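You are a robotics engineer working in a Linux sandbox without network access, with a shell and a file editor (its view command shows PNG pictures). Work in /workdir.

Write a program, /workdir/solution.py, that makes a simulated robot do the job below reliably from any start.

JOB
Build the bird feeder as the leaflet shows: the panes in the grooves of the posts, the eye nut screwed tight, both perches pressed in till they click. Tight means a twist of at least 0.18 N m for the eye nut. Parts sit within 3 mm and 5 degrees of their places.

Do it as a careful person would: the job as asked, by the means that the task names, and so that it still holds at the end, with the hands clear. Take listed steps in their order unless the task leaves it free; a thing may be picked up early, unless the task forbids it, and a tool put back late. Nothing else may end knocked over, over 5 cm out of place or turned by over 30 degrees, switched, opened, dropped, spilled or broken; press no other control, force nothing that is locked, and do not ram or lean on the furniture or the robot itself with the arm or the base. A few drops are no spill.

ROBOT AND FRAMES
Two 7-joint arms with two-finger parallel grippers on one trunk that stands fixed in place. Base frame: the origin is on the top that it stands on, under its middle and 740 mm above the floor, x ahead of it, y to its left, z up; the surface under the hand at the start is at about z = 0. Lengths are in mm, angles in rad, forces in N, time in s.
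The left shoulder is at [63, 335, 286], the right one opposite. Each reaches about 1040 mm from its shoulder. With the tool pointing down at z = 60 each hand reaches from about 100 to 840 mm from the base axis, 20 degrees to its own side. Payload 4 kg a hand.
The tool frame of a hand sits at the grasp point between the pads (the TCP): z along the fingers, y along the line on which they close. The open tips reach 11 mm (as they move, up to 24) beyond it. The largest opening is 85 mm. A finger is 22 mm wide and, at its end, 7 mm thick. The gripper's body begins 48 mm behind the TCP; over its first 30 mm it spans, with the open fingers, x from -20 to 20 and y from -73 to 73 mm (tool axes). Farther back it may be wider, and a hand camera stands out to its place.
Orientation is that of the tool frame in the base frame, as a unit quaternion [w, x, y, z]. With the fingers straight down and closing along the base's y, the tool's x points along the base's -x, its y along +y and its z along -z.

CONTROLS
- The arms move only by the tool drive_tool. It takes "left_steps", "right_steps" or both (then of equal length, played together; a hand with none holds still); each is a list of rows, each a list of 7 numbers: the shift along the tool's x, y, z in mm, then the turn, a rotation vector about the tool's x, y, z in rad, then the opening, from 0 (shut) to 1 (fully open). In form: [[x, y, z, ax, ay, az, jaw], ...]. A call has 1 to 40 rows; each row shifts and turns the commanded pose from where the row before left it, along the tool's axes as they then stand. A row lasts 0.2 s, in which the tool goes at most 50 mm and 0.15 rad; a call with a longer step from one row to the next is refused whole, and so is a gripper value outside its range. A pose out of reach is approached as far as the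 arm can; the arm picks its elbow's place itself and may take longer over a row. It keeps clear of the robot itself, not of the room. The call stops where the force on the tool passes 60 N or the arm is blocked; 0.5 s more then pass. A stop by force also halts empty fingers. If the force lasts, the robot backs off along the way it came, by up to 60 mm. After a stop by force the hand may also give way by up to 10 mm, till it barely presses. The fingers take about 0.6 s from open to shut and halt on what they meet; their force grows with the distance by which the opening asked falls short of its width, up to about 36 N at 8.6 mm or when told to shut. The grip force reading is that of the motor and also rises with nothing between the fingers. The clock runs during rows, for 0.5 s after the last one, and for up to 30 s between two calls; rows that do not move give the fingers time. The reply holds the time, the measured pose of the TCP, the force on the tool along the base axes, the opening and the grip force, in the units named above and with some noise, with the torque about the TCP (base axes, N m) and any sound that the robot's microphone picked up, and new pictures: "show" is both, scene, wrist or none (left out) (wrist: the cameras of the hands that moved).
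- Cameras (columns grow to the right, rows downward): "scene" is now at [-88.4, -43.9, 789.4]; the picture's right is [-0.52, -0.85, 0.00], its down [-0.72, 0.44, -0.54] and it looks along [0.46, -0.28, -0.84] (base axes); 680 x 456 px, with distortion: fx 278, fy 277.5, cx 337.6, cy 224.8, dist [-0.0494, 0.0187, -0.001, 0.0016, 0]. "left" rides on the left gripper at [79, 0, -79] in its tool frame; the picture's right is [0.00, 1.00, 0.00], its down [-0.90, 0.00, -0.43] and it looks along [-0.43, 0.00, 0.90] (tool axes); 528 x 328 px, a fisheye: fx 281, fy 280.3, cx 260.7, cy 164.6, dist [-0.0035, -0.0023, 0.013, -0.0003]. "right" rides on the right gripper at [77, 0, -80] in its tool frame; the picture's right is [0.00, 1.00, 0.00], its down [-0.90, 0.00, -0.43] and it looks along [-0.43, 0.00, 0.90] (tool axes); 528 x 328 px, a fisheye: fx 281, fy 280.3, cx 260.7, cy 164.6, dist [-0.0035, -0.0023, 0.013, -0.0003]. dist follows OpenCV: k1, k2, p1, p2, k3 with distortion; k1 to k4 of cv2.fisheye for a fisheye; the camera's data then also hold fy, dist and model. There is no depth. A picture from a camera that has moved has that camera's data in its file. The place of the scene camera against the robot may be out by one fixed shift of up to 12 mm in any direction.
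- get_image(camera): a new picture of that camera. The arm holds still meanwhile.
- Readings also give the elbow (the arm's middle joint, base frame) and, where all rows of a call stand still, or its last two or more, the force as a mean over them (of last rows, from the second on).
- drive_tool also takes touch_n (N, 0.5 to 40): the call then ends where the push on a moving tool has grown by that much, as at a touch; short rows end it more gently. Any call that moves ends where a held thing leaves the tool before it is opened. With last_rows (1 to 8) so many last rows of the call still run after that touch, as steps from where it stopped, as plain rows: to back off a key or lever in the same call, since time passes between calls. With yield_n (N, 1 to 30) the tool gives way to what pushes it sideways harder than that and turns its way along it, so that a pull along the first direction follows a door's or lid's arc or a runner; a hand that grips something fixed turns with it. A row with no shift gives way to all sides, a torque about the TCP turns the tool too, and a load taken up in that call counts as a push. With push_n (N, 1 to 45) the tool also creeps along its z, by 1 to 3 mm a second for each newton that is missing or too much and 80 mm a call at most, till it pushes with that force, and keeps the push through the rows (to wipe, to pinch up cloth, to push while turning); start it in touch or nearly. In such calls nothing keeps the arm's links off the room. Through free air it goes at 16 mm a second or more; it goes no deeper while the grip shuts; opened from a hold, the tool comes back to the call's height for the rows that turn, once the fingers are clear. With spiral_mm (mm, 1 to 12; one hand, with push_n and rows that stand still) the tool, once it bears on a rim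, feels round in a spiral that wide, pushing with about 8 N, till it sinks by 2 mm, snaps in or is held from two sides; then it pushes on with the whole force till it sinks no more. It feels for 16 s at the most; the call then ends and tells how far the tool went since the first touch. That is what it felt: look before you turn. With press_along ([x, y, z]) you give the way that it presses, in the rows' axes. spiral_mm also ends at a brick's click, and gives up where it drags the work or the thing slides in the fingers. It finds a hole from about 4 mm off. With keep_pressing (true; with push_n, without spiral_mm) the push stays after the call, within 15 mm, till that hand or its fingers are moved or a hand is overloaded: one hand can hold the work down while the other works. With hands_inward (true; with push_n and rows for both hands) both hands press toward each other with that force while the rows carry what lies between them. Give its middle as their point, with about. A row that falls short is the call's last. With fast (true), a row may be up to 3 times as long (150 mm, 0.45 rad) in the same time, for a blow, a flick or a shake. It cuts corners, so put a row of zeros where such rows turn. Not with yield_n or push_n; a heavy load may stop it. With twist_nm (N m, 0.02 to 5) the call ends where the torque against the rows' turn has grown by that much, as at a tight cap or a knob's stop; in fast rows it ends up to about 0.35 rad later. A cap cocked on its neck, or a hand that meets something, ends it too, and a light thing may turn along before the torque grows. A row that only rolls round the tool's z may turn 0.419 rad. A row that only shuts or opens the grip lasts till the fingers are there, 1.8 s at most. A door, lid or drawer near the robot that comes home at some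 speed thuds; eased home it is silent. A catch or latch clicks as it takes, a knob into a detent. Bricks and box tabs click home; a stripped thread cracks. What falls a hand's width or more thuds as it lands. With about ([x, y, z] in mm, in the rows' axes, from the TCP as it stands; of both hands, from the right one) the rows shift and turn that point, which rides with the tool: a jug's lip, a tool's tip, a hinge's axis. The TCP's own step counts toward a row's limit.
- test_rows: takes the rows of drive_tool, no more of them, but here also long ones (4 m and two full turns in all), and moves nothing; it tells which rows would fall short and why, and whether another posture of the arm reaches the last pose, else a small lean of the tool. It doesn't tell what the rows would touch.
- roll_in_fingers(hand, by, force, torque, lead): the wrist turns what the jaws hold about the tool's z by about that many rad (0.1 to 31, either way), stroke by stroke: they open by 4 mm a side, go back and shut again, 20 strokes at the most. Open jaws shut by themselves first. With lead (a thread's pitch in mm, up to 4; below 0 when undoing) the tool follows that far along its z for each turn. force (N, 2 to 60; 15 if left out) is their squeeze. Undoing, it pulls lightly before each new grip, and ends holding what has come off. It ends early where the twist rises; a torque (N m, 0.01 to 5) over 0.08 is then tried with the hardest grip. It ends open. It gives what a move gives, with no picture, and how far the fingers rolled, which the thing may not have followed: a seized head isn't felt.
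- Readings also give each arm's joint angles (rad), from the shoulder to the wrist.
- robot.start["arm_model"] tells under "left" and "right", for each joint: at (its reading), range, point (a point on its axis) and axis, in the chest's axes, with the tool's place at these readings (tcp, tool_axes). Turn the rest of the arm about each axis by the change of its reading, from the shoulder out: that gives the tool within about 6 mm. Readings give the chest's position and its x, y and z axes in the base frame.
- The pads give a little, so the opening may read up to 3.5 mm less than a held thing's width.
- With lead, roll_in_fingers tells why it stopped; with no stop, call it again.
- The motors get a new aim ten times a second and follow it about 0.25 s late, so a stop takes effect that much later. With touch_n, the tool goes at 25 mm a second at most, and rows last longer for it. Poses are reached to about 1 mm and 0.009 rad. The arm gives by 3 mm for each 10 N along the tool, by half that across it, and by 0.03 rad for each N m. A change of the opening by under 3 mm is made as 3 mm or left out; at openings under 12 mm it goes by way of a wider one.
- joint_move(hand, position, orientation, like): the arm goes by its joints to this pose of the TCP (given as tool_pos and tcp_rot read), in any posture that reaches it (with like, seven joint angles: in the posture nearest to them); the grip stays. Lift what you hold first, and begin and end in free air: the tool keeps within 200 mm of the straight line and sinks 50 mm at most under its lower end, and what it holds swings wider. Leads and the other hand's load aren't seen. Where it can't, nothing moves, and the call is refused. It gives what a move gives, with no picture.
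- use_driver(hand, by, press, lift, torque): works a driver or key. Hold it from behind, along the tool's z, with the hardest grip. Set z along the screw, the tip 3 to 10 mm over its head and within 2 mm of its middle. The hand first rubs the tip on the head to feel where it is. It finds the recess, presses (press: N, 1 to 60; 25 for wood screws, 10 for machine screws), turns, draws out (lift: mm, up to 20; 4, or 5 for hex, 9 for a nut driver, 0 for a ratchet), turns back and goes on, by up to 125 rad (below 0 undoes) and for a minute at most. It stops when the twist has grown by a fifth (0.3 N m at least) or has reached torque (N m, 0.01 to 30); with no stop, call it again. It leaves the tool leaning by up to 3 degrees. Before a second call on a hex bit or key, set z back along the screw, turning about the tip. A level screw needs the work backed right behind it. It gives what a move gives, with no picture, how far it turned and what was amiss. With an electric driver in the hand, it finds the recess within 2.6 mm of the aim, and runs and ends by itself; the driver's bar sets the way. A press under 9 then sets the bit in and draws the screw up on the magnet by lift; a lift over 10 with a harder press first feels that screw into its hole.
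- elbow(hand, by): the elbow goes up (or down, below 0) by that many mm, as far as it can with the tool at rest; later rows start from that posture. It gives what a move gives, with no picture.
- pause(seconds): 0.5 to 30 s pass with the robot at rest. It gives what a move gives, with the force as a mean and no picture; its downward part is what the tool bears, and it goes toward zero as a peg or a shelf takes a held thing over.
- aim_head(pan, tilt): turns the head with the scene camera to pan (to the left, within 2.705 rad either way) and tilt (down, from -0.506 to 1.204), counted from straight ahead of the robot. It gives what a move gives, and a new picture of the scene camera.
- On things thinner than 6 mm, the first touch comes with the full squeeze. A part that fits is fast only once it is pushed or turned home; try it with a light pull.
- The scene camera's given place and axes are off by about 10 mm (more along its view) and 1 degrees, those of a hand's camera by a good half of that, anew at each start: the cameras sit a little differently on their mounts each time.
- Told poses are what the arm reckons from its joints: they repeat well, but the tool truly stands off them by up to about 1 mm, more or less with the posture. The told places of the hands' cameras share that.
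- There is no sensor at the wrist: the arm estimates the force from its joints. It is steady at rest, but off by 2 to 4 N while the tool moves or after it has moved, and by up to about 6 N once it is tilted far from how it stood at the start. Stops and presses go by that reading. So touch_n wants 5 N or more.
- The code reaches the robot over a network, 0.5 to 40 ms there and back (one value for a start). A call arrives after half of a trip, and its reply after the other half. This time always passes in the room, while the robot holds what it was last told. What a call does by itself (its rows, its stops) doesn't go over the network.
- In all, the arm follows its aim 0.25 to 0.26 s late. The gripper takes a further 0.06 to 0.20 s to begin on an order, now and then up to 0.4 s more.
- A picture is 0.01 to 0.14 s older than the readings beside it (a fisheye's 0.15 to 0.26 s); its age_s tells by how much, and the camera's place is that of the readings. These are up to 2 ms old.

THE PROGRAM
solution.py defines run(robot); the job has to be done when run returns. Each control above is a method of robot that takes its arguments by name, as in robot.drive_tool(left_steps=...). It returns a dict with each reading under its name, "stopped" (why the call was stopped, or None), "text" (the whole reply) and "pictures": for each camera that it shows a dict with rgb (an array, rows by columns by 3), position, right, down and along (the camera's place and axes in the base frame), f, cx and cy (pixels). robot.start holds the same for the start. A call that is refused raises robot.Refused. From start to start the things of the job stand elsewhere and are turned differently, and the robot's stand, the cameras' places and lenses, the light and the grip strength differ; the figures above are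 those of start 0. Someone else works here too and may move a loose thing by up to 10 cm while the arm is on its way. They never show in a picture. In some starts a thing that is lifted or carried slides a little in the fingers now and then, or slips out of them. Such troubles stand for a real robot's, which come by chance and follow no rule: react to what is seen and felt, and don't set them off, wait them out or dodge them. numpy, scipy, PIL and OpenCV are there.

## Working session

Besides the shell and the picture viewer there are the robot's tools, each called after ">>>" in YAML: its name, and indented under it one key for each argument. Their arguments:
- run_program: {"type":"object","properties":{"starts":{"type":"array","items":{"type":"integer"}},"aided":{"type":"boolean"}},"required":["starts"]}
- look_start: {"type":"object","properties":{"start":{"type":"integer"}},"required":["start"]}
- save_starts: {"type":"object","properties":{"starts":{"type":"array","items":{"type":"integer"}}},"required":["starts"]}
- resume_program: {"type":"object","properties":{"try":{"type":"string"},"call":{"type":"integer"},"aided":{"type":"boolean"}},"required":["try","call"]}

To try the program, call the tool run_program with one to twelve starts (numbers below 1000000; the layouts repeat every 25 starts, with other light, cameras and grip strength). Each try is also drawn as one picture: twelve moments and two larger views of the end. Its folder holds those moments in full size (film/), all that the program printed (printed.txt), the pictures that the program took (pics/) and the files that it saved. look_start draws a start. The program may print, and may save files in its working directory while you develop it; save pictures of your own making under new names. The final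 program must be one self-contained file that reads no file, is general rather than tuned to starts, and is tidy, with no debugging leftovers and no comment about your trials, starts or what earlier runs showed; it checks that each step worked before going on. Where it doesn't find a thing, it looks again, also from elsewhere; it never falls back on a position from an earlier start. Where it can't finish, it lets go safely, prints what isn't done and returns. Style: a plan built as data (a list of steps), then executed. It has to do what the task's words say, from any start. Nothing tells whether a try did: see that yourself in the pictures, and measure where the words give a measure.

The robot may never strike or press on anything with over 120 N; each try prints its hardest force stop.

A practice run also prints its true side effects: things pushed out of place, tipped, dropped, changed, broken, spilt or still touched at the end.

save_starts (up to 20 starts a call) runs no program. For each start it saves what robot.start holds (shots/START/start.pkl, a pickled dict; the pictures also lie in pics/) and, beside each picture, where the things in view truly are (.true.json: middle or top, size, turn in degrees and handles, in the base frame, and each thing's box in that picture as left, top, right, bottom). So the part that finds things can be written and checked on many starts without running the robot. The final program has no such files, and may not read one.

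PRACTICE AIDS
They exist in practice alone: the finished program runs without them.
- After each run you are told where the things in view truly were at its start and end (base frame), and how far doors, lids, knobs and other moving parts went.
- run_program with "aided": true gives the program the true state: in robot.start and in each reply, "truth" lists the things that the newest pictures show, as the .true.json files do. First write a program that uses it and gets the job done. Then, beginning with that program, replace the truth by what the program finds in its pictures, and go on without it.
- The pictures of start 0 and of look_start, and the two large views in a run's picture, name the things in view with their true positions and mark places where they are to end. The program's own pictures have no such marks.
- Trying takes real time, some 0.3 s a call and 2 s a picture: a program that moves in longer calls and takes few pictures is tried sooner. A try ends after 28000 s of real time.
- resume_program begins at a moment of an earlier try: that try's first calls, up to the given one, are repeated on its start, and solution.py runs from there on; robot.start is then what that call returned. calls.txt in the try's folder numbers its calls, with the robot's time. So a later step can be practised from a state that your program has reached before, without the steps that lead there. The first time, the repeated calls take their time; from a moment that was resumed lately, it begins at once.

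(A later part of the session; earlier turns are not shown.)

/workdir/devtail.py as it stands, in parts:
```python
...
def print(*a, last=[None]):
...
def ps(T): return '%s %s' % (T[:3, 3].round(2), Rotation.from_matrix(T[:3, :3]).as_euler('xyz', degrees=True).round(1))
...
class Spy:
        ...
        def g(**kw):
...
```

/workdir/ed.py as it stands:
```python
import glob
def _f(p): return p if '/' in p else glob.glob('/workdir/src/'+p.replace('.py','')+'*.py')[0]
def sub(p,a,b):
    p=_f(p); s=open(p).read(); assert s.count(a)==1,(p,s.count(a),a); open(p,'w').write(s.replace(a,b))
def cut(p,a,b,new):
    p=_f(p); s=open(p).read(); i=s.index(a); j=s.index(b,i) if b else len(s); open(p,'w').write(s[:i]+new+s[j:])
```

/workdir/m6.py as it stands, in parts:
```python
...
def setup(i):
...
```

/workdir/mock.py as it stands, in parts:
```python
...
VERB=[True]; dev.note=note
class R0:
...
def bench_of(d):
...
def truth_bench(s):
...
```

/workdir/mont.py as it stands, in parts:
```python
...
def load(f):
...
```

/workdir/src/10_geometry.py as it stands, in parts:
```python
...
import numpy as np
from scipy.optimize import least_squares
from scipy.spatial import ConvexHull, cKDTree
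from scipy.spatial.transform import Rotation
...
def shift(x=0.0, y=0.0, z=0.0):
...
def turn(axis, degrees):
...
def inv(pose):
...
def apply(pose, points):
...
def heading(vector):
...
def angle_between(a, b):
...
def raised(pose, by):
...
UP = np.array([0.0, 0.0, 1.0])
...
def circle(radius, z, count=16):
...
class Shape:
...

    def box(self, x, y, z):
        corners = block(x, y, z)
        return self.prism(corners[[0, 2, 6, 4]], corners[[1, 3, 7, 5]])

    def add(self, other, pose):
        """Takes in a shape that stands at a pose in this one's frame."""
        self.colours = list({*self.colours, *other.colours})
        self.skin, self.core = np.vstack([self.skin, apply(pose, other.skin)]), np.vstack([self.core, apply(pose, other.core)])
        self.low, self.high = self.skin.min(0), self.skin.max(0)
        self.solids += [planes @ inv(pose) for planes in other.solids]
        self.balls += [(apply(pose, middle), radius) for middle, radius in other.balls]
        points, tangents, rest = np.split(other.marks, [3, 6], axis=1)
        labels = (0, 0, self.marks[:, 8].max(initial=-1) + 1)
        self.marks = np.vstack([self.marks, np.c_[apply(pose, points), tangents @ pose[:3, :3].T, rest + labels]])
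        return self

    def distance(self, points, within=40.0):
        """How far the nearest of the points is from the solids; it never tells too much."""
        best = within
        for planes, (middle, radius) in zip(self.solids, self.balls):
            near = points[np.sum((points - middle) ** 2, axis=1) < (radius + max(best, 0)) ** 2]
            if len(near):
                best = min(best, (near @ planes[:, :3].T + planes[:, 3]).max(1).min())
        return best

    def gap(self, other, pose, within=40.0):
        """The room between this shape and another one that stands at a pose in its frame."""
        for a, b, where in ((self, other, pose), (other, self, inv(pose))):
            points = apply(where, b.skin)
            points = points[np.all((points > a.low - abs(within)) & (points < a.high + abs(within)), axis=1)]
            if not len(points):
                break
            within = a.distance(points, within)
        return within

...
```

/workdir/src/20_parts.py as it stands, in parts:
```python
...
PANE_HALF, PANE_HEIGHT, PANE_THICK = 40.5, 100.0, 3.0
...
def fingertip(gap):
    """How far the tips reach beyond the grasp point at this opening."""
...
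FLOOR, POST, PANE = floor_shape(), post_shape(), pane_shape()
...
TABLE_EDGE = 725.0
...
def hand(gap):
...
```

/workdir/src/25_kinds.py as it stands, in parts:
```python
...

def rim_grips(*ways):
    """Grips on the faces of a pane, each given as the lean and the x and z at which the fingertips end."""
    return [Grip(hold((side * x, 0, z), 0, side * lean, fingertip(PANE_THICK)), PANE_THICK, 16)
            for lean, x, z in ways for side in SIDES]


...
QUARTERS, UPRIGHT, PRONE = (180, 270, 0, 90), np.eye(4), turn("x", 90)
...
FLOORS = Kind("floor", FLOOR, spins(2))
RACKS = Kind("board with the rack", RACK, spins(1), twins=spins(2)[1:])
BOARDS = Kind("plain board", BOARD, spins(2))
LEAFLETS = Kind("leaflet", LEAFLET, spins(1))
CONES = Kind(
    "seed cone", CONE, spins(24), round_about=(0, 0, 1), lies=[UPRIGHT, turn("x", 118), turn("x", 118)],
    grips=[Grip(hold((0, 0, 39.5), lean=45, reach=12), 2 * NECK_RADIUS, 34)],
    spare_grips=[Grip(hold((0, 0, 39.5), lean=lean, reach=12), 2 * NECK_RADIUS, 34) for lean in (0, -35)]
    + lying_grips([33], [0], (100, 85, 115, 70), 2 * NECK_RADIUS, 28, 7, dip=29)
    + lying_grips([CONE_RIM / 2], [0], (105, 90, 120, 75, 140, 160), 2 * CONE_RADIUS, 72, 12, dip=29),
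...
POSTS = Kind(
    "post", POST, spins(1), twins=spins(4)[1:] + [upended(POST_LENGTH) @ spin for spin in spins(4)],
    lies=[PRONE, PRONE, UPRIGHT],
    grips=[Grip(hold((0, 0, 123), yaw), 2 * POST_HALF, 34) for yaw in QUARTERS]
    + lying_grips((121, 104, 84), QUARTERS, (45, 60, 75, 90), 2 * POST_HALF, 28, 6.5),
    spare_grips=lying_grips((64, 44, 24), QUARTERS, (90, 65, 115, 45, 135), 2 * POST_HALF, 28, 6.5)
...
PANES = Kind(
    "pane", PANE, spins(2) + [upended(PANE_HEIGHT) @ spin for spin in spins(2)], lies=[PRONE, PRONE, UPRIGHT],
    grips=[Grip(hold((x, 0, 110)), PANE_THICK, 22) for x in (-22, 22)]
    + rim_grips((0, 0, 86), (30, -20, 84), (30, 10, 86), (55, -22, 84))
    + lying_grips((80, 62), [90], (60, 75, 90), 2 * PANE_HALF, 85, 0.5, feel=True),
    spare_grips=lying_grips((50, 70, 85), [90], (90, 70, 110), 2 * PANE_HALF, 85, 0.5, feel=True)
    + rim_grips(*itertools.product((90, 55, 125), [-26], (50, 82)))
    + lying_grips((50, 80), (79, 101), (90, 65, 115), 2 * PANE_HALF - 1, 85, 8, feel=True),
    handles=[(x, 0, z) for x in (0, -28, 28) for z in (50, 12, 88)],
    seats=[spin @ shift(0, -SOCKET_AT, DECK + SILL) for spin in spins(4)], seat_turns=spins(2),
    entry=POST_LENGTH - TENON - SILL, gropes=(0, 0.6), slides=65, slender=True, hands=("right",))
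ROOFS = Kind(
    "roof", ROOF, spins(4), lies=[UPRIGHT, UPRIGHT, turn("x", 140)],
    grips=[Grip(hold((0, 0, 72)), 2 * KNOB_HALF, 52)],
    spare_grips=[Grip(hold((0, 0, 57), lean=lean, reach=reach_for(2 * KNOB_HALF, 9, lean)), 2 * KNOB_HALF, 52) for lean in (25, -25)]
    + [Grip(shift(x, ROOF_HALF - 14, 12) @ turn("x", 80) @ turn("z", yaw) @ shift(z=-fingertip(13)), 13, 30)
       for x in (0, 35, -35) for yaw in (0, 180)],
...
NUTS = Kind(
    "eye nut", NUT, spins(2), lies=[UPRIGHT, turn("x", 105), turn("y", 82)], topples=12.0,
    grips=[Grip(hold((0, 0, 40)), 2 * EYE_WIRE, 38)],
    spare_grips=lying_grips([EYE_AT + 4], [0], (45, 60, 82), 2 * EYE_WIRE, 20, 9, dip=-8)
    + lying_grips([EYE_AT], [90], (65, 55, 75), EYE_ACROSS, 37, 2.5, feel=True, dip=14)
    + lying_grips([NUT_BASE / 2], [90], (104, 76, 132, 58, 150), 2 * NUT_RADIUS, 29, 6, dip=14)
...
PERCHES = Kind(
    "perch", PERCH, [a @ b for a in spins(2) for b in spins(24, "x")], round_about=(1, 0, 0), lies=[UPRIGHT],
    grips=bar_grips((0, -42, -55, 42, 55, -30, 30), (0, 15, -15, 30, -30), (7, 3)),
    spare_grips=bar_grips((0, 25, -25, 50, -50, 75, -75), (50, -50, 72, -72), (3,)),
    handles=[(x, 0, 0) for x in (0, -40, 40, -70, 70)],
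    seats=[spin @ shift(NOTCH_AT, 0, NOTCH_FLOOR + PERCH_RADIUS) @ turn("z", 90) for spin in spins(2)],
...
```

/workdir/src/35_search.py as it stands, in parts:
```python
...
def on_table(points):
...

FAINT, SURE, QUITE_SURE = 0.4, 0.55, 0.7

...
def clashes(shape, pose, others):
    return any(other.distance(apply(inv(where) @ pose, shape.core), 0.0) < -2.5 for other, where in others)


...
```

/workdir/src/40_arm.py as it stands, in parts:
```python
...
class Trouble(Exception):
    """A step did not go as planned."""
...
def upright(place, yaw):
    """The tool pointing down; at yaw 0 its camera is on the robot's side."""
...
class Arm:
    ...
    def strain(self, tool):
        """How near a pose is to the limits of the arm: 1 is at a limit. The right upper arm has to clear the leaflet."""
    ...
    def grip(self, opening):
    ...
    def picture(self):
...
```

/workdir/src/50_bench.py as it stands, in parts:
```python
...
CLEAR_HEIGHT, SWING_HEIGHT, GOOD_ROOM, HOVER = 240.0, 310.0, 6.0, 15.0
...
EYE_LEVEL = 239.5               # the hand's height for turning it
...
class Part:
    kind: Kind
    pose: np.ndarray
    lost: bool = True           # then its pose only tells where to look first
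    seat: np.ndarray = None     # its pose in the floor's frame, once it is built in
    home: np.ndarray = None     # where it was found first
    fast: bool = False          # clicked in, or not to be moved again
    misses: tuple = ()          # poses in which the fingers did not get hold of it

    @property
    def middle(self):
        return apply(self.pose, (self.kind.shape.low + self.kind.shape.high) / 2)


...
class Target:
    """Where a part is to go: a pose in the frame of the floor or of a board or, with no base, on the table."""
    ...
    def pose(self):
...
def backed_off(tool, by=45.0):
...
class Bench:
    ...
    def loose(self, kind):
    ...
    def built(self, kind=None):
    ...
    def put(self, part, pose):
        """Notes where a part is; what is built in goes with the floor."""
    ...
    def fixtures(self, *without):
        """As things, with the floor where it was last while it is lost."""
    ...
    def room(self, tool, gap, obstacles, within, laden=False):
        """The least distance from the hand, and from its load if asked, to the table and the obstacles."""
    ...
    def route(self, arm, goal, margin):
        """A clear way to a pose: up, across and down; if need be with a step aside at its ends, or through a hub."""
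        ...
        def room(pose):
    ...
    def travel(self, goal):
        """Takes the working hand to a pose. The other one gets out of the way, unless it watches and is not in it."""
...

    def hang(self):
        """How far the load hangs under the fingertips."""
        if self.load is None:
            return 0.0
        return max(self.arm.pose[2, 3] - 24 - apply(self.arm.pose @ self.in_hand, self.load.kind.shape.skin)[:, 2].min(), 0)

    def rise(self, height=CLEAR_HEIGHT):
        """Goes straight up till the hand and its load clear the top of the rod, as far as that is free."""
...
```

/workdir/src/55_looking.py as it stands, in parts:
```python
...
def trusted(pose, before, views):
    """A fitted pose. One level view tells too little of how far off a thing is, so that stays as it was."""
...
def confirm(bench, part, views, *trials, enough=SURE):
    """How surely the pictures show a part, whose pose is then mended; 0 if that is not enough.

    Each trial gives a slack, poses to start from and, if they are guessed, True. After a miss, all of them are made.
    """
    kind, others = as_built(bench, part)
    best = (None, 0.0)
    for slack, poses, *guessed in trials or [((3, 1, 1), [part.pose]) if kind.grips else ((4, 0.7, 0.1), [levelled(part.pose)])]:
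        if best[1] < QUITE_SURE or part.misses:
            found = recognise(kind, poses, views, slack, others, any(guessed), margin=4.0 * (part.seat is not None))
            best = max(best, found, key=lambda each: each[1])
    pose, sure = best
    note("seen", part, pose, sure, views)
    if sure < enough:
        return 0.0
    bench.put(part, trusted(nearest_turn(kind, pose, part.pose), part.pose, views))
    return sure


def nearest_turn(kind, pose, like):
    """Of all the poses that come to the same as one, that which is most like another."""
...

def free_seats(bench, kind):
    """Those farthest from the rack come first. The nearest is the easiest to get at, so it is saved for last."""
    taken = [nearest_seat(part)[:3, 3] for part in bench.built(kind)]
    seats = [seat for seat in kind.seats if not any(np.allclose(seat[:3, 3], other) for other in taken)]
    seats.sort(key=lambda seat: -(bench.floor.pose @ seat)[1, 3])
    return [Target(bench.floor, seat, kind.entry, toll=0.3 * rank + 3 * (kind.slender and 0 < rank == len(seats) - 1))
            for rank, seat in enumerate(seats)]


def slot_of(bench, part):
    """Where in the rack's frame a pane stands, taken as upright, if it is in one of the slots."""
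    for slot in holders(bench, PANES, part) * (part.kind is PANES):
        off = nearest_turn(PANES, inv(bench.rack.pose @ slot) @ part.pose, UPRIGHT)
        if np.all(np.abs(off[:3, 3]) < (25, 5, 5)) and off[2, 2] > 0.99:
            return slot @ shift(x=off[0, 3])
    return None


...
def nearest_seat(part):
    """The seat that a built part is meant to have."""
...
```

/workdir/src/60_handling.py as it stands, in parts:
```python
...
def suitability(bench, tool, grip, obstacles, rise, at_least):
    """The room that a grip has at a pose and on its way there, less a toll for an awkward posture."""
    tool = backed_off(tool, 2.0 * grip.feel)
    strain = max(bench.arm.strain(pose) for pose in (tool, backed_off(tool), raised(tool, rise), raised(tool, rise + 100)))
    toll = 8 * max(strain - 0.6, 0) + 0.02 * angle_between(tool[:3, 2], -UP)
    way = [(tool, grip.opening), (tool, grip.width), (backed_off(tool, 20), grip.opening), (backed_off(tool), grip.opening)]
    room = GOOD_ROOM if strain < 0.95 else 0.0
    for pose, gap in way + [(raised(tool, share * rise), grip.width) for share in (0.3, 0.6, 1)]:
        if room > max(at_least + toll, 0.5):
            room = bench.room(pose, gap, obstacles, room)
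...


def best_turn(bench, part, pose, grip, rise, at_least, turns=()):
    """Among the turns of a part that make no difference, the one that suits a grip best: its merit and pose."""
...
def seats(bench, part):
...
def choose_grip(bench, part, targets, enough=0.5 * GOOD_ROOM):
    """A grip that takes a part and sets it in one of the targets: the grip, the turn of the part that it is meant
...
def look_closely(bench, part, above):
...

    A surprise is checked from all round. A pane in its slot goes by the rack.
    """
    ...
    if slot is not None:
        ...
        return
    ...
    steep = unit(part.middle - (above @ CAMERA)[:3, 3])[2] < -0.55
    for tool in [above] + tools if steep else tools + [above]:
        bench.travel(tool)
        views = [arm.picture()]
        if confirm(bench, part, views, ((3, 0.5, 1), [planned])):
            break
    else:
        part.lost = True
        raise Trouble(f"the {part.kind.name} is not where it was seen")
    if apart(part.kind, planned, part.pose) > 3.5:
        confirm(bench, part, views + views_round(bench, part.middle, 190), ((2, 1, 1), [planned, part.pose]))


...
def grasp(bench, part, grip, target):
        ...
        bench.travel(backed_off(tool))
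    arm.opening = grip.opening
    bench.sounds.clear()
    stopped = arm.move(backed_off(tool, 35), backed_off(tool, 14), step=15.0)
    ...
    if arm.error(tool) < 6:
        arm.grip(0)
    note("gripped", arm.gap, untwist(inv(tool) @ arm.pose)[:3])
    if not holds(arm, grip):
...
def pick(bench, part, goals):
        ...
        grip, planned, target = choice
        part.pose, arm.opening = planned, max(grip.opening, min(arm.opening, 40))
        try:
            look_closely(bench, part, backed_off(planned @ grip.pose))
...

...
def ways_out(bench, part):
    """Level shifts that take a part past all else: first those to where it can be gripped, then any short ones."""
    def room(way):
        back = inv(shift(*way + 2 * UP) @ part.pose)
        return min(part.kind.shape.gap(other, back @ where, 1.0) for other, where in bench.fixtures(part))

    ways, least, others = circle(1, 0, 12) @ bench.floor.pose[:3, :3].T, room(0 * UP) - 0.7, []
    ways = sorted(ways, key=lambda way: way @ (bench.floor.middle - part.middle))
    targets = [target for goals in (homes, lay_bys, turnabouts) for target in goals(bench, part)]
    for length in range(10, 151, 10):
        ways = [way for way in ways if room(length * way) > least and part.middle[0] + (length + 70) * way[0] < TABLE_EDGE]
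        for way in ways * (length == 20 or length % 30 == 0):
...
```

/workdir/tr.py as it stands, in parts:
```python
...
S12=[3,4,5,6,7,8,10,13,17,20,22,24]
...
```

```bash
cd /workdir; cat > e1.py <<'E'
from ed import *
sub('50','''    def hang(self):''','''    def set_fingers(self, opening):
        """Brings the empty fingers to an opening; higher up if they might meet something where they are."""
        arm, obstacles, before = self.arm, self.obstacles(self.arm), self.arm.opening
        rooms = [self.room(arm.aim, gap, obstacles, GOOD_ROOM) for gap in np.linspace(arm.gap, opening, 9)]
        if min(rooms) < rooms[0] - 1:
            self.rise(CLEAR_HEIGHT + 30)
        arm.opening = opening
        if abs(arm.gap - opening) > 2:
            arm.grip(opening)
        if arm.gap > opening + 2.5:
            arm.grip(before)
            self.floor.lost = True
            raise Trouble("something is between the fingers")

    def hang(self):''')
sub('60','''        part.pose, arm.opening = planned, max(grip.opening, min(arm.opening, 40))
''','''        part.pose = planned
        bench.set_fingers(max(grip.opening, min(arm.opening, 40)))
''')
sub('60','''                arm.grip(0)
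                bench.travel(backed_off(tool, 25))''','''                bench.set_fingers(0)
                bench.travel(backed_off(tool, 25))''')
sub('60','''                arm.grip(0)
                bench.travel(raised(tool, 18))''','''                bench.set_fingers(0)
                bench.travel(raised(tool, 18))''')
sub('70','''    arm.opening = grip.opening
    bench.travel(backed_off(floor @ grip.pose))''','''    bench.set_fingers(grip.opening)
    bench.travel(backed_off(floor @ grip.pose))''')
sub('70','''                arm.grip(0)
                bench.travel(start)''','''                bench.set_fingers(0)
                bench.travel(start)''')
sub('70','''    arm.opening = grip.opening
    bench.travel(upright((*axis, EYE_LEVEL + 30), yaw))''','''    bench.set_fingers(grip.opening)
    bench.travel(upright((*axis, EYE_LEVEL + 30), yaw))''')
sub('70','''            arm.grip(0)
            bench.travel(raised(tool, 10))''','''            bench.set_fingers(0)
            bench.travel(raised(tool, 10))''')
sub('60','''    strain = max(bench.arm.strain(pose) for pose in (tool, backed_off(tool), raised(tool, rise), raised(tool, rise + 100)))
''','''    strain = max(*(bench.arm.strain(raised(tool, by)) for by in (0, rise, rise + 100)), bench.arm.strain(backed_off(tool)) - 0.045)
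''')
E
python e1.py; cat > t42.py <<'E'
from mock import *
VERB[0]=False
for s in S12:
    b=truth_bench(s)
    for k in [CONES]+[POSTS]*4:
        p=b.loose(k)[0]; p.seat=free_seats(b,k)[0].place; b.put(b.floor,b.floor.pose)
    out=[]
    P=b.loose(PANES)
    for last in range(4):
        for q,i in zip(P[:3],[i for i in range(4) if i!=last]): q.seat=PANES.seats[i]
        b.put(b.floor,b.floor.pose)
        p=P[3]; p.pose=shift(620.48,-713.3,1.6)@turn('z',-88.6)@turn('x',89.7)
        out.append(''.join(g.__name__[0] if choose_grip(b,p,g(b,p),enough=-9) else '-' for g in (seats,homes)))
    print(s,b.rack.pose[:2,3].round(),round(heading(b.rack.pose[:3,0])),out,flush=True)
E
python build.py >/dev/null; OMP_NUM_THREADS=1 python t42.py; cat dev.py | head -20
```

```text
3 [ 524. -503.] -3 ['s-', '--', 's-', '--']
4 [ 523. -498.] -1 ['s-', '--', 's-', '--']
5 [ 517. -499.] -1 ['s-', '--', 's-', '--']
6 [ 518. -467.] -2 ['s-', '--', 's-', '--']
7 [ 530. -515.] 0 ['s-', '--', 's-', '--']
8 [ 513. -491.] 0 ['s-', '--', 's-', '--']
10 [ 518. -497.] 2 ['s-', '--', 's-', '--']
13 [ 530. -515.] 0 ['s-', '--', 's-', '--']
17 [ 516. -513.] 0 ['s-', '--', 's-', '--']
20 [ 530. -515.] 0 ['s-', '--', 's-', '--']
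22 [ 524. -509.] -1 ['s-', '--', 's-', '--']
24 [ 525. -508.] 1 ['s-', 's-', 's-', '--']
import glob,pickle,os,sys,time
_src=''.join(open(f).read() for f in sorted(glob.glob('/workdir/src/[1-8]*.py')))
exec(compile(_src,'SRC','exec'))
np.set_printoptions(precision=2,suppress=True,linewidth=170)
def ld(f): return pickle.load(open(f,'rb'))
def oldview(f,mount):
    d=ld(f); T=shift(*d['p']); T[:3,:3]=d['R']; return View(d['pic'],T,d['gap'],mount)
def show(view,items,sc=3,crop=True,reach=1.5,pad=12):
    im=cv2.resize(view.rgb[:,:,::-1].clip(0,255).astype(np.uint8),None,fx=sc,fy=sc,interpolation=cv2.INTER_CUBIC); al=[]
    for i,(sh,po) in enumerate(items):
        P,px,n,l=view.outline(sh,po,items[:i]+items[i+1:])
        if not len(px): continue
        off,cl=view.edges(px,n,reach); al.append(px)
        for p,o,c in zip(px,off,cl):
            cv2.circle(im,tuple(int(round(a*16)) for a in (p+.5)*sc-.5),20,(0,255,0) if abs(o)<.5 and c>.15 else (0,255,255) if abs(o)<1.2 and c>.15 else (255,0,255),-1,cv2.LINE_AA,4)
    if crop and al:
        a=np.vstack(al); lo=((a.min(0)-pad).clip(0)*sc).astype(int); hi=((a.max(0)+pad)*sc).astype(int); im=im[lo[1]:hi[1],lo[0]:hi[0]]
    return im
def sheet(ims,out='/workdir/v/a.png',W=1600):
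    rows=[];cur=[]
```

```bash
cd /workdir; cat > e2.py <<'E'
from ed import *
cut('55','def free_seats','def slot_of','''def free_seats(bench, kind):
    """Those that suit a fallen part best are saved for last: they are near the rack and, for a pane, face it."""
    def ease(seat):
        pose = bench.floor.pose @ seat
        return kind is PANES and abs(pose[1, 1]) > 0.7, -pose[1, 3]

    taken = [nearest_seat(part)[:3, 3] for part in bench.built(kind)]
    seats = sorted((seat for seat in kind.seats if not any(np.allclose(seat[:3, 3], other) for other in taken)), key=ease)
    return [Target(bench.floor, seat, kind.entry, toll=rank * (3.0 if kind.slender else 0.3)) for rank, seat in enumerate(seats)]


''')
E
python e2.py; cat > t43.py <<'E'
from mock import *
VERB[0]=False
b=bench_of(lv('055_start181',182).d); b.load=None
p=b.loose(PANES)[0]; p.lost=False; b.floor.lost=False; print(ps(p.pose),p.middle,ps(b.floor.pose),ps(b.rack.pose))
names={id(k.shape):k.name for k in (FLOORS,RACKS,BOARDS,LEAFLETS,CONES,POSTS,PANES,ROOFS,NUTS,PERCHES)}
for way in [(0,0,0),(5,-8.6,0),(10,-17,0),(20,0,0),(0,10,0),(0,20,0)]:
    back=inv(shift(*np.array(way)+2*UP)@p.pose)
    print(way,[(names.get(id(o)),round(g,2)) for o,w in b.fixtures(p) if (g:=p.kind.shape.gap(o,back@w,1.0))<1])
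E
OMP_NUM_THREADS=1 python t43.py
```

```text
[ 630.2  -296.5     1.53] rpy [ 90.15   0.54 -92.32] [ 580.24 -294.47    1.39] [ 517.56 -155.32    0.04] rpy [ 0.07 -0.02  0.55] [ 517.85 -466.36    0.32] rpy [-0.02  0.03 -2.15]
(0, 0, 0) []
(5, -8.6, 0) []
(10, -17, 0) []
(20, 0, 0) []
(0, 10, 0) []
(0, 20, 0) []
```

```bash
cd /workdir; cat > e3.py <<'E'
from ed import *
sub('10','''            points = points[np.all((points > a.low - abs(within)) & (points < a.high + abs(within)), axis=1)]
            if not len(points):
                break
            within = a.distance(points, within)
''','''            over, under = points > a.low - abs(within), points < a.high + abs(within)
            if not (over.any(0) & under.any(0)).all():
                break
            within = a.distance(points[(over & under).all(1)], within)
''')
sub('10','''        for planes, (middle, radius) in zip(self.solids, self.balls):
            near = points[''','''        for planes, (middle, radius) in zip(self.solids * bool(len(points)), self.balls):
            near = points[''')
cut('10','    def box(','    def add(','')
sub('10','from scipy.optimize import least_squares\n','')
sub('35','''    return any(other.distance(apply(inv(where) @ pose, shape.core), 0.0) < -2.5 for other, where in others)
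''','''    """Whether a shape reaches well into another thing, or at all into a standing pane."""
    return any(other.distance(apply(inv(where) @ pose, shape.core), 0.0) < (-0.1 if other is PANE and abs(where[2, 2]) > 0.99 else -2.5)
               for other, where in others)
''')
sub('60','''    def room(way):
        back = inv(shift(*way + 2 * UP) @ part.pose)
        return min(part.kind.shape.gap(other, back @ where, 1.0) for other, where in bench.fixtures(part))

    ways, least, others = circle(1, 0, 12) @ bench.floor.pose[:3, :3].T, room(0 * UP) - 0.7, []
''','''    def rooms(way):
        back = inv(shift(*way + 2 * UP) @ part.pose)
        return np.array([part.kind.shape.gap(other, back @ where, 0.0) for other, where in bench.fixtures(part)])

    ways, least, others = circle(1, 0, 12) @ bench.floor.pose[:3, :3].T, rooms(0 * UP) - 0.7, []
''')
sub('60','''if room(length * way) > least and part.middle[0] + (length + 70) * way[0] < TABLE_EDGE]''',
'''if all(rooms(length * way) > least) and on_table(part.middle + (length + 60) * way * (1, 1, 0))]''')
sub('60','''    for tool in [above] + tools if steep else tools + [above]:
        bench.travel(tool)
        views = [arm.picture()]
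        if confirm(bench, part, views, ((3, 0.5, 1), [planned])):
            break
    else:
        part.lost = True
        raise Trouble(f"the {part.kind.name} is not where it was seen")
''','''    for tool in [above] + tools if steep else tools + [above]:
        if tool is above or bench.route(arm, tool, 14.0):
            bench.travel(tool)
            views = [arm.picture()]
            if confirm(bench, part, views, ((3, 0.5, 1), [planned])):
                break
    else:
        part.lost = not part.misses or part.sure < PLAIN
        if part.lost:
            raise Trouble(f"the {part.kind.name} is not where it was seen")
''')
sub('60','''    A surprise is checked from all round. A pane in its slot goes by the rack.''','''    A surprise is checked from all round, and a part that has only shown from there is taken as it did.
    A pane in its slot goes by the rack.''')
sub('35','FAINT, SURE, QUITE_SURE = 0.4, 0.55, 0.7','FAINT, SURE, QUITE_SURE, PLAIN = 0.4, 0.55, 0.7, 0.8')
sub('50','''    misses: tuple = () ''','''    sure: float = 0.0           # how surely it was seen last
    misses: tuple = () ''')
sub('55','''        return 0.0
    bench.put(part, trusted(''','''        return 0.0
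    part.sure = sure
    bench.put(part, trusted(''')
E
python e3.py; cat devstate.py; OMP_NUM_THREADS=1 python t43.py; cat m7.py; cat m6.py
```

```text
ALL = [FLOORS, CONES, POSTS, PANES, ROOFS, NUTS, PERCHES, RACKS, BOARDS]
def state(b):
    b.things(); ix = lambda p: None if p is None else b.parts.index(p); cp = lambda x: None if x is None else x.copy(); t = b.target
    return dict(parts=[(ALL.index(p.kind), p.pose.copy(), cp(p.seat)) for p in b.parts if not p.lost], all=[(p.pose.copy(), p.lost, cp(p.seat), cp(p.home)) for p in b.parts],
                load=ix(b.load), in_hand=b.in_hand, unchecked=ix(b.unchecked), side=b.arm.side, grip=b.grip and (b.grip.pose, b.grip.width, b.grip.opening, b.grip.feel), target=t and (ix(t.base), t.place, t.entry, t.short),
                arms=[(a.mount.copy(), a.cast, a.opening, a.aim, a.landings, a.pose, a.gap) for a in (b.right, b.left)], leaflet=(b.leaflet.pose, b.leaflet.lost, b.leaflet.home), fast=[p.fast for p in b.parts], sounds=list(b.sounds), calls=DEV['calls'], n=DEV['n'], step=DEV['step'])
def restore(b, s):
    for p, q in zip(b.parts, s['all']): p.pose, p.lost, p.seat, p.home = q
    b.leaflet.pose, b.leaflet.lost, b.leaflet.home = s.get('leaflet', (shift(345, -235), False, shift(345, -235)))
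    at = lambda i: None if i is None else b.parts[i]
    for p, f in zip(b.parts, s.get('fast', ())): p.fast = f
    b.arm = getattr(b, s.get('side', 'right')); b.sounds[:] = s.get('sounds', [])
    b.load, b.in_hand, b.unchecked = at(s['load']), s['in_hand'], at(s['unchecked'])
    b.grip = s['grip'] and Grip(*s['grip'][:4]); b.target = s['target'] and Target(at(s['target'][0]), *s['target'][1:])
    for a, q in zip((b.right, b.left), s['arms']):
        a.mount[:], a.cast, a.opening, a.aim, a.landings, a.pose, a.gap = q
        if a.cast is not None: a.first_pictures = [None] * 3
[ 630.2  -296.5     1.53] rpy [ 90.15   0.54 -92.32] [ 580.24 -294.47    1.39] [ 517.56 -155.32    0.04] rpy [ 0.07 -0.02  0.55] [ 517.85 -466.36    0.32] rpy [-0.02  0.03 -2.15]
(0, 0, 0) [('board with the rack', np.float64(-1.15))]
(5, -8.6, 0) [('board with the rack', np.float64(-3.88))]
(10, -17, 0) [('board with the rack', np.float64(-3.88))]
(20, 0, 0) [('board with the rack', np.float64(-0.4))]
(0, 10, 0) []
(0, 20, 0) []
# m7.py file kind cases: why no drag + picture
import sys; A=sys.argv[:]; sys.argv=A[:3]
from m6 import *
def render(items,eye,at,n=260,f=520):
    z=unit(at-eye); x=unit(np.cross(z,UP)); y=np.cross(z,x); g=np.stack(np.meshgrid(np.arange(n)-n/2,np.arange(n)-n/2),-1).reshape(-1,2)
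    rays=unit(z*f+g[:,:1]*x+g[:,1:]*y); depth=np.full(len(rays),1e4); col=np.full((len(rays),3),90.); F=np.zeros(len(rays))
    for k,(sh,P,c) in enumerate(items):
        d,face=sh.cast(apply(inv(P),eye),rays@P[:3,:3]); m=d<depth; depth[m]=d[m]; col[m]=c; F[m]=face[m]+10000*k+1
    im=col.reshape(n,n,3); F=F.reshape(n,n); im[:-1,:-1][(F[1:,:-1]!=F[:-1,:-1])|(F[:-1,1:]!=F[:-1,:-1])]*=.5; return im.astype(np.uint8)
ims=[]
for i in A[3:]:
    b,part=setup(int(i)); I=[(p.kind.shape,p.pose,(255,255,0) if p is part else (90,140,220) if p.kind in(FLOORS,POSTS) else (200,220,220)) for p in b.parts]+[(LEAFLET,b.leaflet.pose,(160,100,160))]
    im=render(I,part.middle+((170,30,130) if kind is NUTS else (190,-130,330)),part.middle,f=520 if kind is NUTS else 420); cv2.putText(im,i,(3,14),0,.5,(0,255,255)); ims.append(im)
    if os.environ.get('WHY'):
      for side in kind.hands:
        b.arm=getattr(b,side); print(i,side,sum(suitability(b,t,Grip(UPRIGHT,0,0),b.fixtures(part),12.,0.)>0 for t in bearings_on(part)),[w.round().tolist() for w in itertools.islice(ways_out(b,part),2)])
sheet(ims)
# ladder incl. drag on simulated drops: m6.py file kind [every] | case...
from mock import *
import dev
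VERB[0]=False; os.environ['ORDER']='B'
C=ld(sys.argv[1]); kind=dict(cone=CONES,post=POSTS,pane=PANES,roof=ROOFS,nut=NUTS,perch=PERCHES)[sys.argv[2]]
class Found(Exception): pass
def nt(what,*a):
    if what in('drag','shove'): raise Found(*a)
dev.note=nt
def setup(i):
    c=C[i]; b=Bench(R0)
    for p,(pose,seat,home) in zip(b.parts,c['all']): p.pose,p.seat,p.home,p.lost=pose,seat,pose if seat is None else home,False
    b.leaflet.pose=b.leaflet.home=shift(355,-250)
    part=b.parts[c['part']]; part.home=c['all'][c['part']][2]; part.pose=c['pose']
    b.left.pose=b.left.aim=b.left.parked; b.right.pose=b.right.aim=upright((500,-300,330),180); return b,part
def try_drag(b,part):
    for side in ('right','left'):
        b.arm=getattr(b,side)
        try: make_room(b,part)
        except Found as f:
            away,tool=f.args; b.arm.gap=b.arm.opening=0; m=go(b,backed_off(tool,25)); th=b.leaflet if tool[0,3]<385 and away[0,3]<0 else b.floor; m+='L'*(th is b.leaflet); b.put(th,shift(*away[:3,3]*.85)@th.pose); b.arm.pose=b.arm.aim=backed_off(away@tool)
            if part.kind is not NUTS:
                import dropsim; part.pose=dropsim.drop(b.things(part),part.kind.shape,raised(part.pose,1),np.zeros(3),np.random.default_rng(0))
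            return 'shove%s%s'%(side[0],m)
    for side in part.kind.hands:
        b.arm=getattr(b,side)
        try: drag(b,part)
        except Found as f:
            way,tool=f.args; b.arm.gap=b.arm.opening=0; m=go(b,raised(tool,12)); part.pose=shift(*way)@part.pose; b.arm.pose=b.arm.aim=shift(*way)@raised(tool,15)
            return 'drag%s%.0f%s'%(side[0],np.linalg.norm(way),m)
    return 'NODRAG'
def run1(i):
    b,part=setup(i); t=time.time(); out=[]; m=part.middle; ax=part.pose[:3,0 if kind is PERCHES else 2]
    d='%d m%s f%s tilt %.0f hd %.0f ny %.0f'%(i,m.round().astype(int).tolist(),apply(inv(nearest_turn(FLOORS,b.floor.pose,UPRIGHT)),m)[:2].round().astype(int).tolist(),angle_between(ax,UP),heading(ax),angle_between(part.pose[:3,1],UP))
    if m[2]<-20: return 'OFF',d,0
    for _ in range(10):
        if not b.loose(kind): break
        was,r=simulate(b,kind)
        if r=='NOGRIP': r=try_drag(b,part)
        if not was: out.append(r)
        if r=='NODRAG': break
    return ' '.join(out)+('' if not b.loose(kind) or r=='NODRAG' else ' LOOP'),d,time.time()-t
if __name__=='__main__':
    b=Bench(R0); I=[i for i,c in enumerate(C) if b.parts[c['part']].kind is kind]
    I=I[::int(sys.argv[3])] if len(sys.argv)==4 else [int(a) for a in sys.argv[3:]] or I
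    from multiprocessing import Pool
    import collections,re
    R=Pool(2).map(run1,I,1); pickle.dump(list(zip(I,R)),open('m6_%s.pkl'%sys.argv[2],'wb'))
    print(sys.argv[2],len(I),dict(collections.Counter(re.sub(r':([lr])\d+',r'\1',r[0]) for r in R)),'tmax %.0f'%max(r[2] for r in R))
    for r in [r for r in R if 'NO' in r[0] or 'LOOP' in r[0] or 'drag' in r[0]][:16]: print('  ',r[0][:60],r[1])
```

```bash
cd /workdir; nproc; export OMP_NUM_THREADS=1; python lint.py; cp m6_pane.pkl m6_pane_old.pkl; time python mock.py 3 4 6 24; time timeout 500 python m6.py drops2.pkl pane 3
```

```text
2
unused: []
long: [(281, 131), (540, 133), (871, 131), (974, 136), (1165, 141), (1742, 131), (2005, 135), (2009, 132), (2030, 132)] lines 2444
3 r0 r1 r1 r0 r0 r0 r0 r0 r0 r0 r0 l27 l49 26s
4 r0 r0 r1 r0 r0 r0 r0 r0 r0 r0 r0 l17 l9 22s
6 r0 r1 r1 r0 r0 r0 r0 r0 r0 r0 r0 l9 l27 18s
24 r0 r0 r1 r0 r0 r0 r0 r0 r0 r0 r0 l0 l26 16s
pane 48 {'shover dragr20 seatr': 1, 'seatr': 37, 'homer homer homer homer homer homer homer homer LOOP': 1, 'shover seatr': 1, 'NODRAG': 1, 'lay_r seatr': 5, 'homer seatr': 1, 'homer homer homer homer homer homer homer LOOP': 1} tmax 195
   shover dragr20 seat:r14 11 m[396, -73, 7] f[-103, 132] tilt 84 hd 94 ny 174
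   home:r0 home:r0 home:r0 home:r0 home:r0 home:r0 home:r0 home 43 m[541, -248, 66] f[27, -39] tilt 80 hd -130 ny 86
   NODRAG 69 m[498, -206, 70] f[-35, -2] tilt 28 hd 26 ny 65
   home:r0 home:r0 home:r0 home:r0 home:r0 home:r0 home:r0 LOOP 330 m[541, -191, 64] f[9, 25] tilt 26 hd -135 ny 116
real	1m23.935s
user	1m21.467s
sys	0m0.329s

real	4m5.005s
user	7m24.389s
sys	0m0.204s
```

```bash
cd /workdir; export OMP_NUM_THREADS=1; cat > t44.py <<'E'
import sys; A=sys.argv[:]; sys.argv=A[:3]
from m6 import *
b=Bench(R0); I=[i for i,c in enumerate(C) if b.parts[c['part']].kind is kind]
n=0; bad=[]
for i in I:
    b,p=setup(i)
    if p.middle[2]<-20: continue
    n+=1
    G=[*kind.grips,*kind.spare_grips]
    ok=next((k for k,g in enumerate(G) if best_turn(b,p,p.pose,g,30,-np.inf)[1] is not None),None)
    if ok is None: bad.append(i); print(i,p.middle.round(),apply(inv(nearest_turn(FLOORS,b.floor.pose,UPRIGHT)),p.middle)[:2].round(),round(angle_between(p.pose[:3,1],UP)),len(b.built(PANES)))
print(n,len(bad),*bad)
E
time python t44.py drops2.pkl pane
```

```text
11 [396. -73.   7.] [-103.  132.] 174 0
43 [ 541. -248.   66.] [ 27. -39.] 86 1
45 [ 555. -234.   65.] [ 44. -28.] 82 1
46 [ 548. -339.    7.] [  10. -128.] 174 2
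69 [ 498. -206.   70.] [-35.  -2.] 65 0
70 [ 531. -228.   65.] [ -3. -24.] 68 0
102 [ 449. -345.   17.] [ -83. -116.] 21 1
186 [ 400. -239.    2.] [-141.    5.] 180 0
216 [ 525. -238.   64.] [  4. -22.] 104 0
274 [ 619. -145.   22.] [130. 101.] 149 0
302 [612. -94.  22.] [ 77. 104.] 156 0
330 [ 541. -191.   64.] [ 9. 25.] 116 0
332 [ 545. -197.   64.] [15. 20.] 114 0
144 13 11 43 45 46 69 70 102 186 216 274 302 330 332
real	0m9.727s
user	0m9.404s
sys	0m0.102s
```

```bash
cd /workdir; export OMP_NUM_THREADS=1; python m7.py drops2.pkl pane 43 45 69 70 216 330 332; cat > t45.py <<'E'
import sys; A=sys.argv[:]; sys.argv=A[:3]
from m6 import *
for i in map(int,A[3:]):
    b,p=setup(i); out=[]
    for side in ('right','left'):
      b.arm=getattr(b,side)
      for lean,x,z in itertools.product(range(-60,151,15),(-34,-26,-15,0,15,26,34),(50,70,82,88,93)):
        if x>-26 and z<82: continue
        for g in rim_grips((lean,x,z)):
            g.opening=11
            tool=g.pose
            if PANE.gap(hand(11),tool,2)<1: continue
            m=best_turn(b,p,p.pose,g,30,-np.inf)[0]
            if m>-np.inf: out.append((round(m,1),side[0],lean,x,z))
    print(i,len(out),sorted(out)[::-1][:8])
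E
time python t45.py drops2.pkl pane 43 45 69 70 216 330 332 | sed 's/np.float64//g'
```

```text
43 88 [((5.9), 'r', 75, -26, 93), ((5.9), 'r', 75, -26, 88), ((5.9), 'r', 75, -26, 82), ((5.9), 'r', 75, -34, 93), ((5.9), 'r', 75, -34, 88), ((5.9), 'r', 75, -34, 82), ((5.7), 'r', 90, -26, 93), ((5.6), 'r', 60, -34, 93)]
45 85 [((5.8), 'r', 90, -34, 93), ((5.8), 'r', 90, -34, 88), ((5.8), 'r', 75, 26, 93), ((5.8), 'r', 75, 26, 88), ((5.8), 'r', 75, 26, 82), ((5.8), 'r', 75, 15, 93), ((5.8), 'r', 75, 15, 88), ((5.8), 'r', 75, 15, 82)]
69 54 [((5.1), 'r', 15, -15, 88), ((5.1), 'r', -15, 15, 88), ((4.9), 'r', 15, -15, 93), ((4.9), 'r', -15, 15, 93), ((4.8), 'r', 15, -15, 93), ((4.8), 'r', -15, 15, 93), ((4.7), 'r', 15, -15, 88), ((4.7), 'r', -15, 15, 88)]
70 53 [((2.3), 'r', 0, 26, 93), ((2.3), 'r', 0, -26, 93), ((1.9), 'r', 0, 34, 93), ((1.9), 'r', 0, 34, 88), ((1.9), 'r', 0, 34, 82), ((1.9), 'r', 0, -34, 93), ((1.9), 'r', 0, -34, 88), ((1.9), 'r', 0, -34, 82)]
216 6 [((3.9), 'r', 75, -34, 70), ((2.1), 'l', 75, -34, 70), ((2.1), 'l', 75, -34, 70), ((0.7), 'r', 75, -26, 70), ((-1.1), 'l', 75, -26, 70), ((-1.1), 'l', 75, -26, 70)]
330 15 [((0.3), 'r', 0, 34, 93), ((0.3), 'r', 0, -34, 93), ((0.2), 'r', 0, 26, 93), ((0.2), 'r', 0, -26, 93), ((0.1), 'r', 0, 26, 88), ((0.1), 'r', 0, -26, 88), ((-0.1), 'r', 0, 26, 82), ((-0.1), 'r', 0, -26, 82)]
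332 18 [((1.8), 'l', 30, -26, 93), ((1.8), 'l', -30, 26, 93), ((1.3), 'l', 30, -34, 93), ((1.3), 'l', -30, 34, 93), ((0.7), 'r', 0, 26, 93), ((0.7), 'r', 0, -26, 93), ((0.4), 'l', 15, -34, 93), ((0.4), 'l', -15, 34, 93)]
real	0m38.560s
user	0m37.680s
sys	0m0.053s
```

View /workdir/v/a.png

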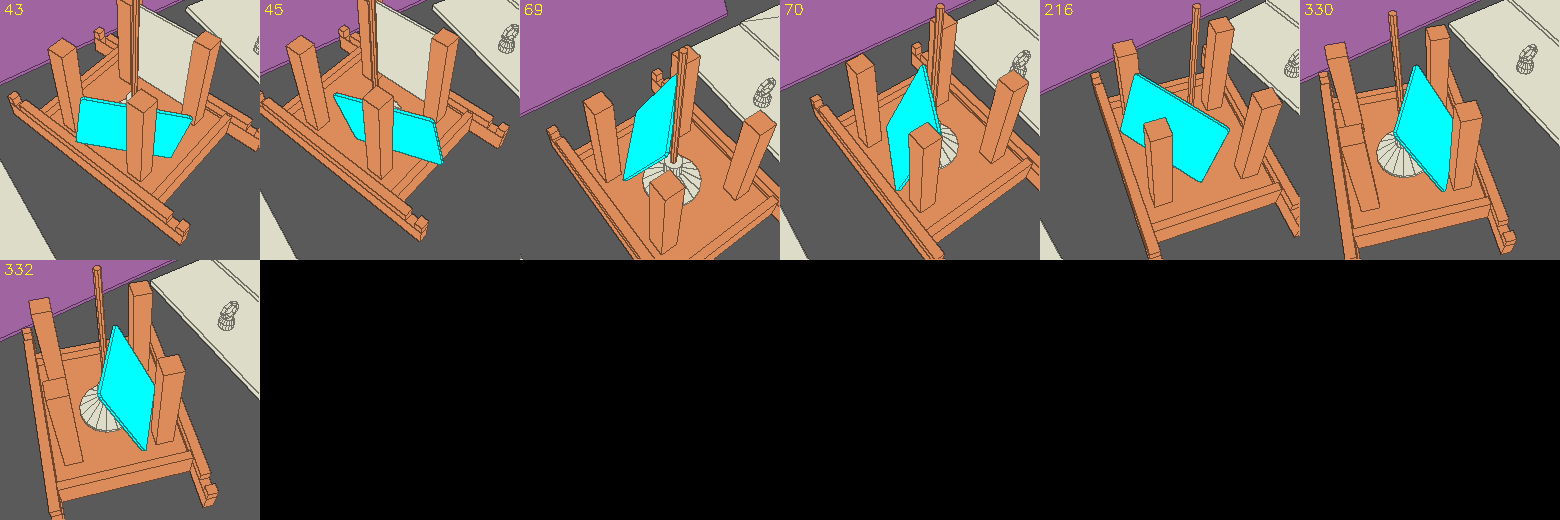

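```bash
cd /workdir; export OMP_NUM_THREADS=1; cat > e4.py <<'E'
from ed import *
sub('25','def rim_grips(*ways):','def rim_grips(*ways, opening=16.0):')
sub('25','fingertip(PANE_THICK)), PANE_THICK, 16)','fingertip(PANE_THICK)), PANE_THICK, opening)')
sub('25','''2 * PANE_HALF - 1, 85, 8, feel=True),
''','''2 * PANE_HALF - 1, 85, 8, feel=True)
    + rim_grips(*itertools.product(range(-30, 121, 15), [-28], [91]), (15, -15, 89), (75, -32, 70), opening=12.5),
''')
E
python e4.py; time python m6.py drops2.pkl pane 43 45 69 70 216 330 332 46 102 186 274 302; python -c "
import pickle
for i,r in pickle.load(open('m6_pane.pkl','rb')): print(i,r[0][:70],round(r[2]))"
```

```text
pane 12 {'homer seatr': 5, 'lay_r seatr': 2, 'shover seatr': 1, 'shover lay_r seatr': 1, 'shovel dragr20 seatr': 1, 'dragr20 dragr20 dragr120 lay_r seatr': 1, 'shover shover shover dragr20 seatr': 1} tmax 236
   shovel dragr20 seat:r16 186 m[400, -239, 2] f[-141, 5] tilt 90 hd 90 ny 180
   dragr20 dragr20 dragr120 lay_:r90 seat:r16 274 m[619, -145, 22] f[130, 101] tilt 90 hd 129 ny 149
   shover shover shover dragr20 seat:r14 302 m[612, -94, 22] f[77, 104] tilt 95 hd 6 ny 156
43 home:r89 seat:r0 3
45 lay_:r90 seat:r9 4
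69 home:r98 seat:r0 3
70 home:r81 seat:r0 3
216 lay_:r101 seat:r9 5
330 home:r81 seat:r0 3
332 home:r85 seat:r0 3
46 shover seat:r14 64
102 shover lay_:r53 seat:r12 122
186 shovel dragr20 seat:r16 211
274 dragr20 dragr20 dragr120 lay_:r90 seat:r16 159
302 shover shover shover dragr20 seat:r14 236
real	8m43.973s
user	12m10.109s
sys	0m0.386s
```

```bash
cd /workdir; for s in 179 180 182 183 185 187 188; do d=runs/055_start$s; echo == $d; grep '^!!\|INJECT \|^STEP' $d/log.txt | grep -v INJECTED | awk '/^STEP/{s=$2;next}{print s": "$0}' | sed 's/\[.*//' | uniq -c | cut -c1-120; done
```

```text
== runs/055_start179
      1 7: INJECT post 9 28 
      1 10: INJECT pane 6 39 
      1 15: INJECT eye nut 18 27 
      1 19: INJECT perch 15 27 
      1 20: !! END after call 461 cpu 96
== runs/055_start180
      1 5: INJECT seed cone 23 48 
      1 6: INJECT post 27 43 
      1 7: INJECT post 30 36 
      1 9: !! set post 4 in its socket: the right hand met something on its way
      1 9: !! set post 4 in its socket: the left hand did not get where it was sent
      1 9: !! set post 4 in its socket: the part slipped out of the fingers
      1 11: INJECT pane 4 24 
      1 11: INJECT pane 26 34 
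      1 19: !! lay perch 2 in its notches: the part slipped out of the fingers
      1 19: INJECT perch 8 22 
      1 20: !! END after call 651 cpu 171
== runs/055_start182
      1 5: INJECT seed cone 8 48 
      1 12: INJECT pane 10 37 
      1 15: INJECT eye nut 18 25 
      1 20: !! END after call 417 cpu 81
== runs/055_start183
      1 5: INJECT seed cone 15 25 
      1 13: INJECT pane 10 23 
      1 15: INJECT eye nut 9 28 
      1 17: INJECT perch 38 47 
      1 20: !! END after call 443 cpu 89
== runs/055_start185
      1 5: INJECT seed cone 1 27 
      1 9: INJECT post 6 28 
      1 10: INJECT pane 28 36 
      1 10: !! slide pane 1 into its grooves: the fingers missed the pane
      1 11: !! slide pane 2 into its grooves: the part slipped out of the fingers
      1 15: INJECT eye nut 11 30 
      1 19: INJECT perch 10 22 
      1 20: !! END after call 579 cpu 115
== runs/055_start187
      1 5: INJECT seed cone 16 56 
      1 12: INJECT pane 23 32 
      3 13: !! slide pane 4 into its grooves: no grip fits the pane
      1 14: INJECT roof 6 35 
      1 15: !! start the eye nut on the rod: the eye nut is not where it was seen
      1 19: INJECT perch 11 24 
      1 20: !! END after call 565 cpu 224
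== runs/055_start188
      1 5: INJECT seed cone 2 28 
      1 6: INJECT post 18 43 
      1 6: INJECT post 27 47 
      1 7: INJECT post 15 29 
      1 8: !! set post 3 in its socket: the part slipped out of the fingers
      1 12: INJECT pane 3 33 
      1 12: INJECT pane 15 34 
      1 13: !! slide pane 4 into its grooves: the fingers missed the pane
      1 13: !! slide pane 4 into its grooves: the part slipped out of the fingers
      1 15: INJECT eye nut 26 30 
      1 17: INJECT perch 10 44 
      1 17: INJECT perch 24 45 
      1 17: !! lay perch 1 in its notches: the perch is not where it was seen
      5 19: !! lay perch 2 in its notches: no grip fits the perch
      1 20: !! END after call 886 cpu 370
```

```bash
cd /workdir; export OMP_NUM_THREADS=1; (python m6.py drops2.pkl post 3; python m6.py drops2.pkl perch 2;  python m6.py drops2.pkl cone 2) > m6_all.txt 2>&1 &
sleep 1; cat x5.py x5a.py
```

```text
# practice only: let go of the load part of the way through a carry
_drive = Bench.drive; _done = []; _rng = []; _armed = []
_pick = pick
def pick(bench, part, goals):
    ok = _pick(bench, part, goals); _armed[:] = [1] * (ok and goals is seats); return ok
def _dropping(self, arm, route):
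    part = self.load
    if self.laden(arm) and route and _armed:
        _armed.clear(); _done.append(part)
        if not _rng: _rng.append(np.random.default_rng(int(abs(self.right.mount).sum() * 1e4) + SEED))
        if _rng[0].random() < ODDS.get(part.kind.name, 0) - _done.count(part) + 1:
            poses = [arm.aim]
            for g in route: poses += arm.between(poses[-1], g, 15.0)
            k = _rng[0].integers(1, len(poses) - 3)
            arm.follow(poses[1:k + 1]); arm.grip(min(85, self.grip.width + 14)); arm.play(np.zeros((4, 6))); arm.grip(0)
            log('INJECT', part.kind.name, k, len(poses), ps(arm.pose @ self.in_hand))
            raise Dropped("INJECTED")
    return _drive(self, arm, route)
Bench.drive = _dropping
_print = print
def print(*a): log('!!', *a) if 'GAVE' not in a[0] and 'END' not in a[0] else _print(*a)
PATIENCE = 12
SEED = 12; ODDS = {'seed cone': 0.5, 'post': 0.25, 'pane': 0.3, 'roof': 0.35, 'eye nut': 0.7, 'perch': 0.6}
PLAN[16] = ("skip", lambda b: None); DEV['goon'] = True
```

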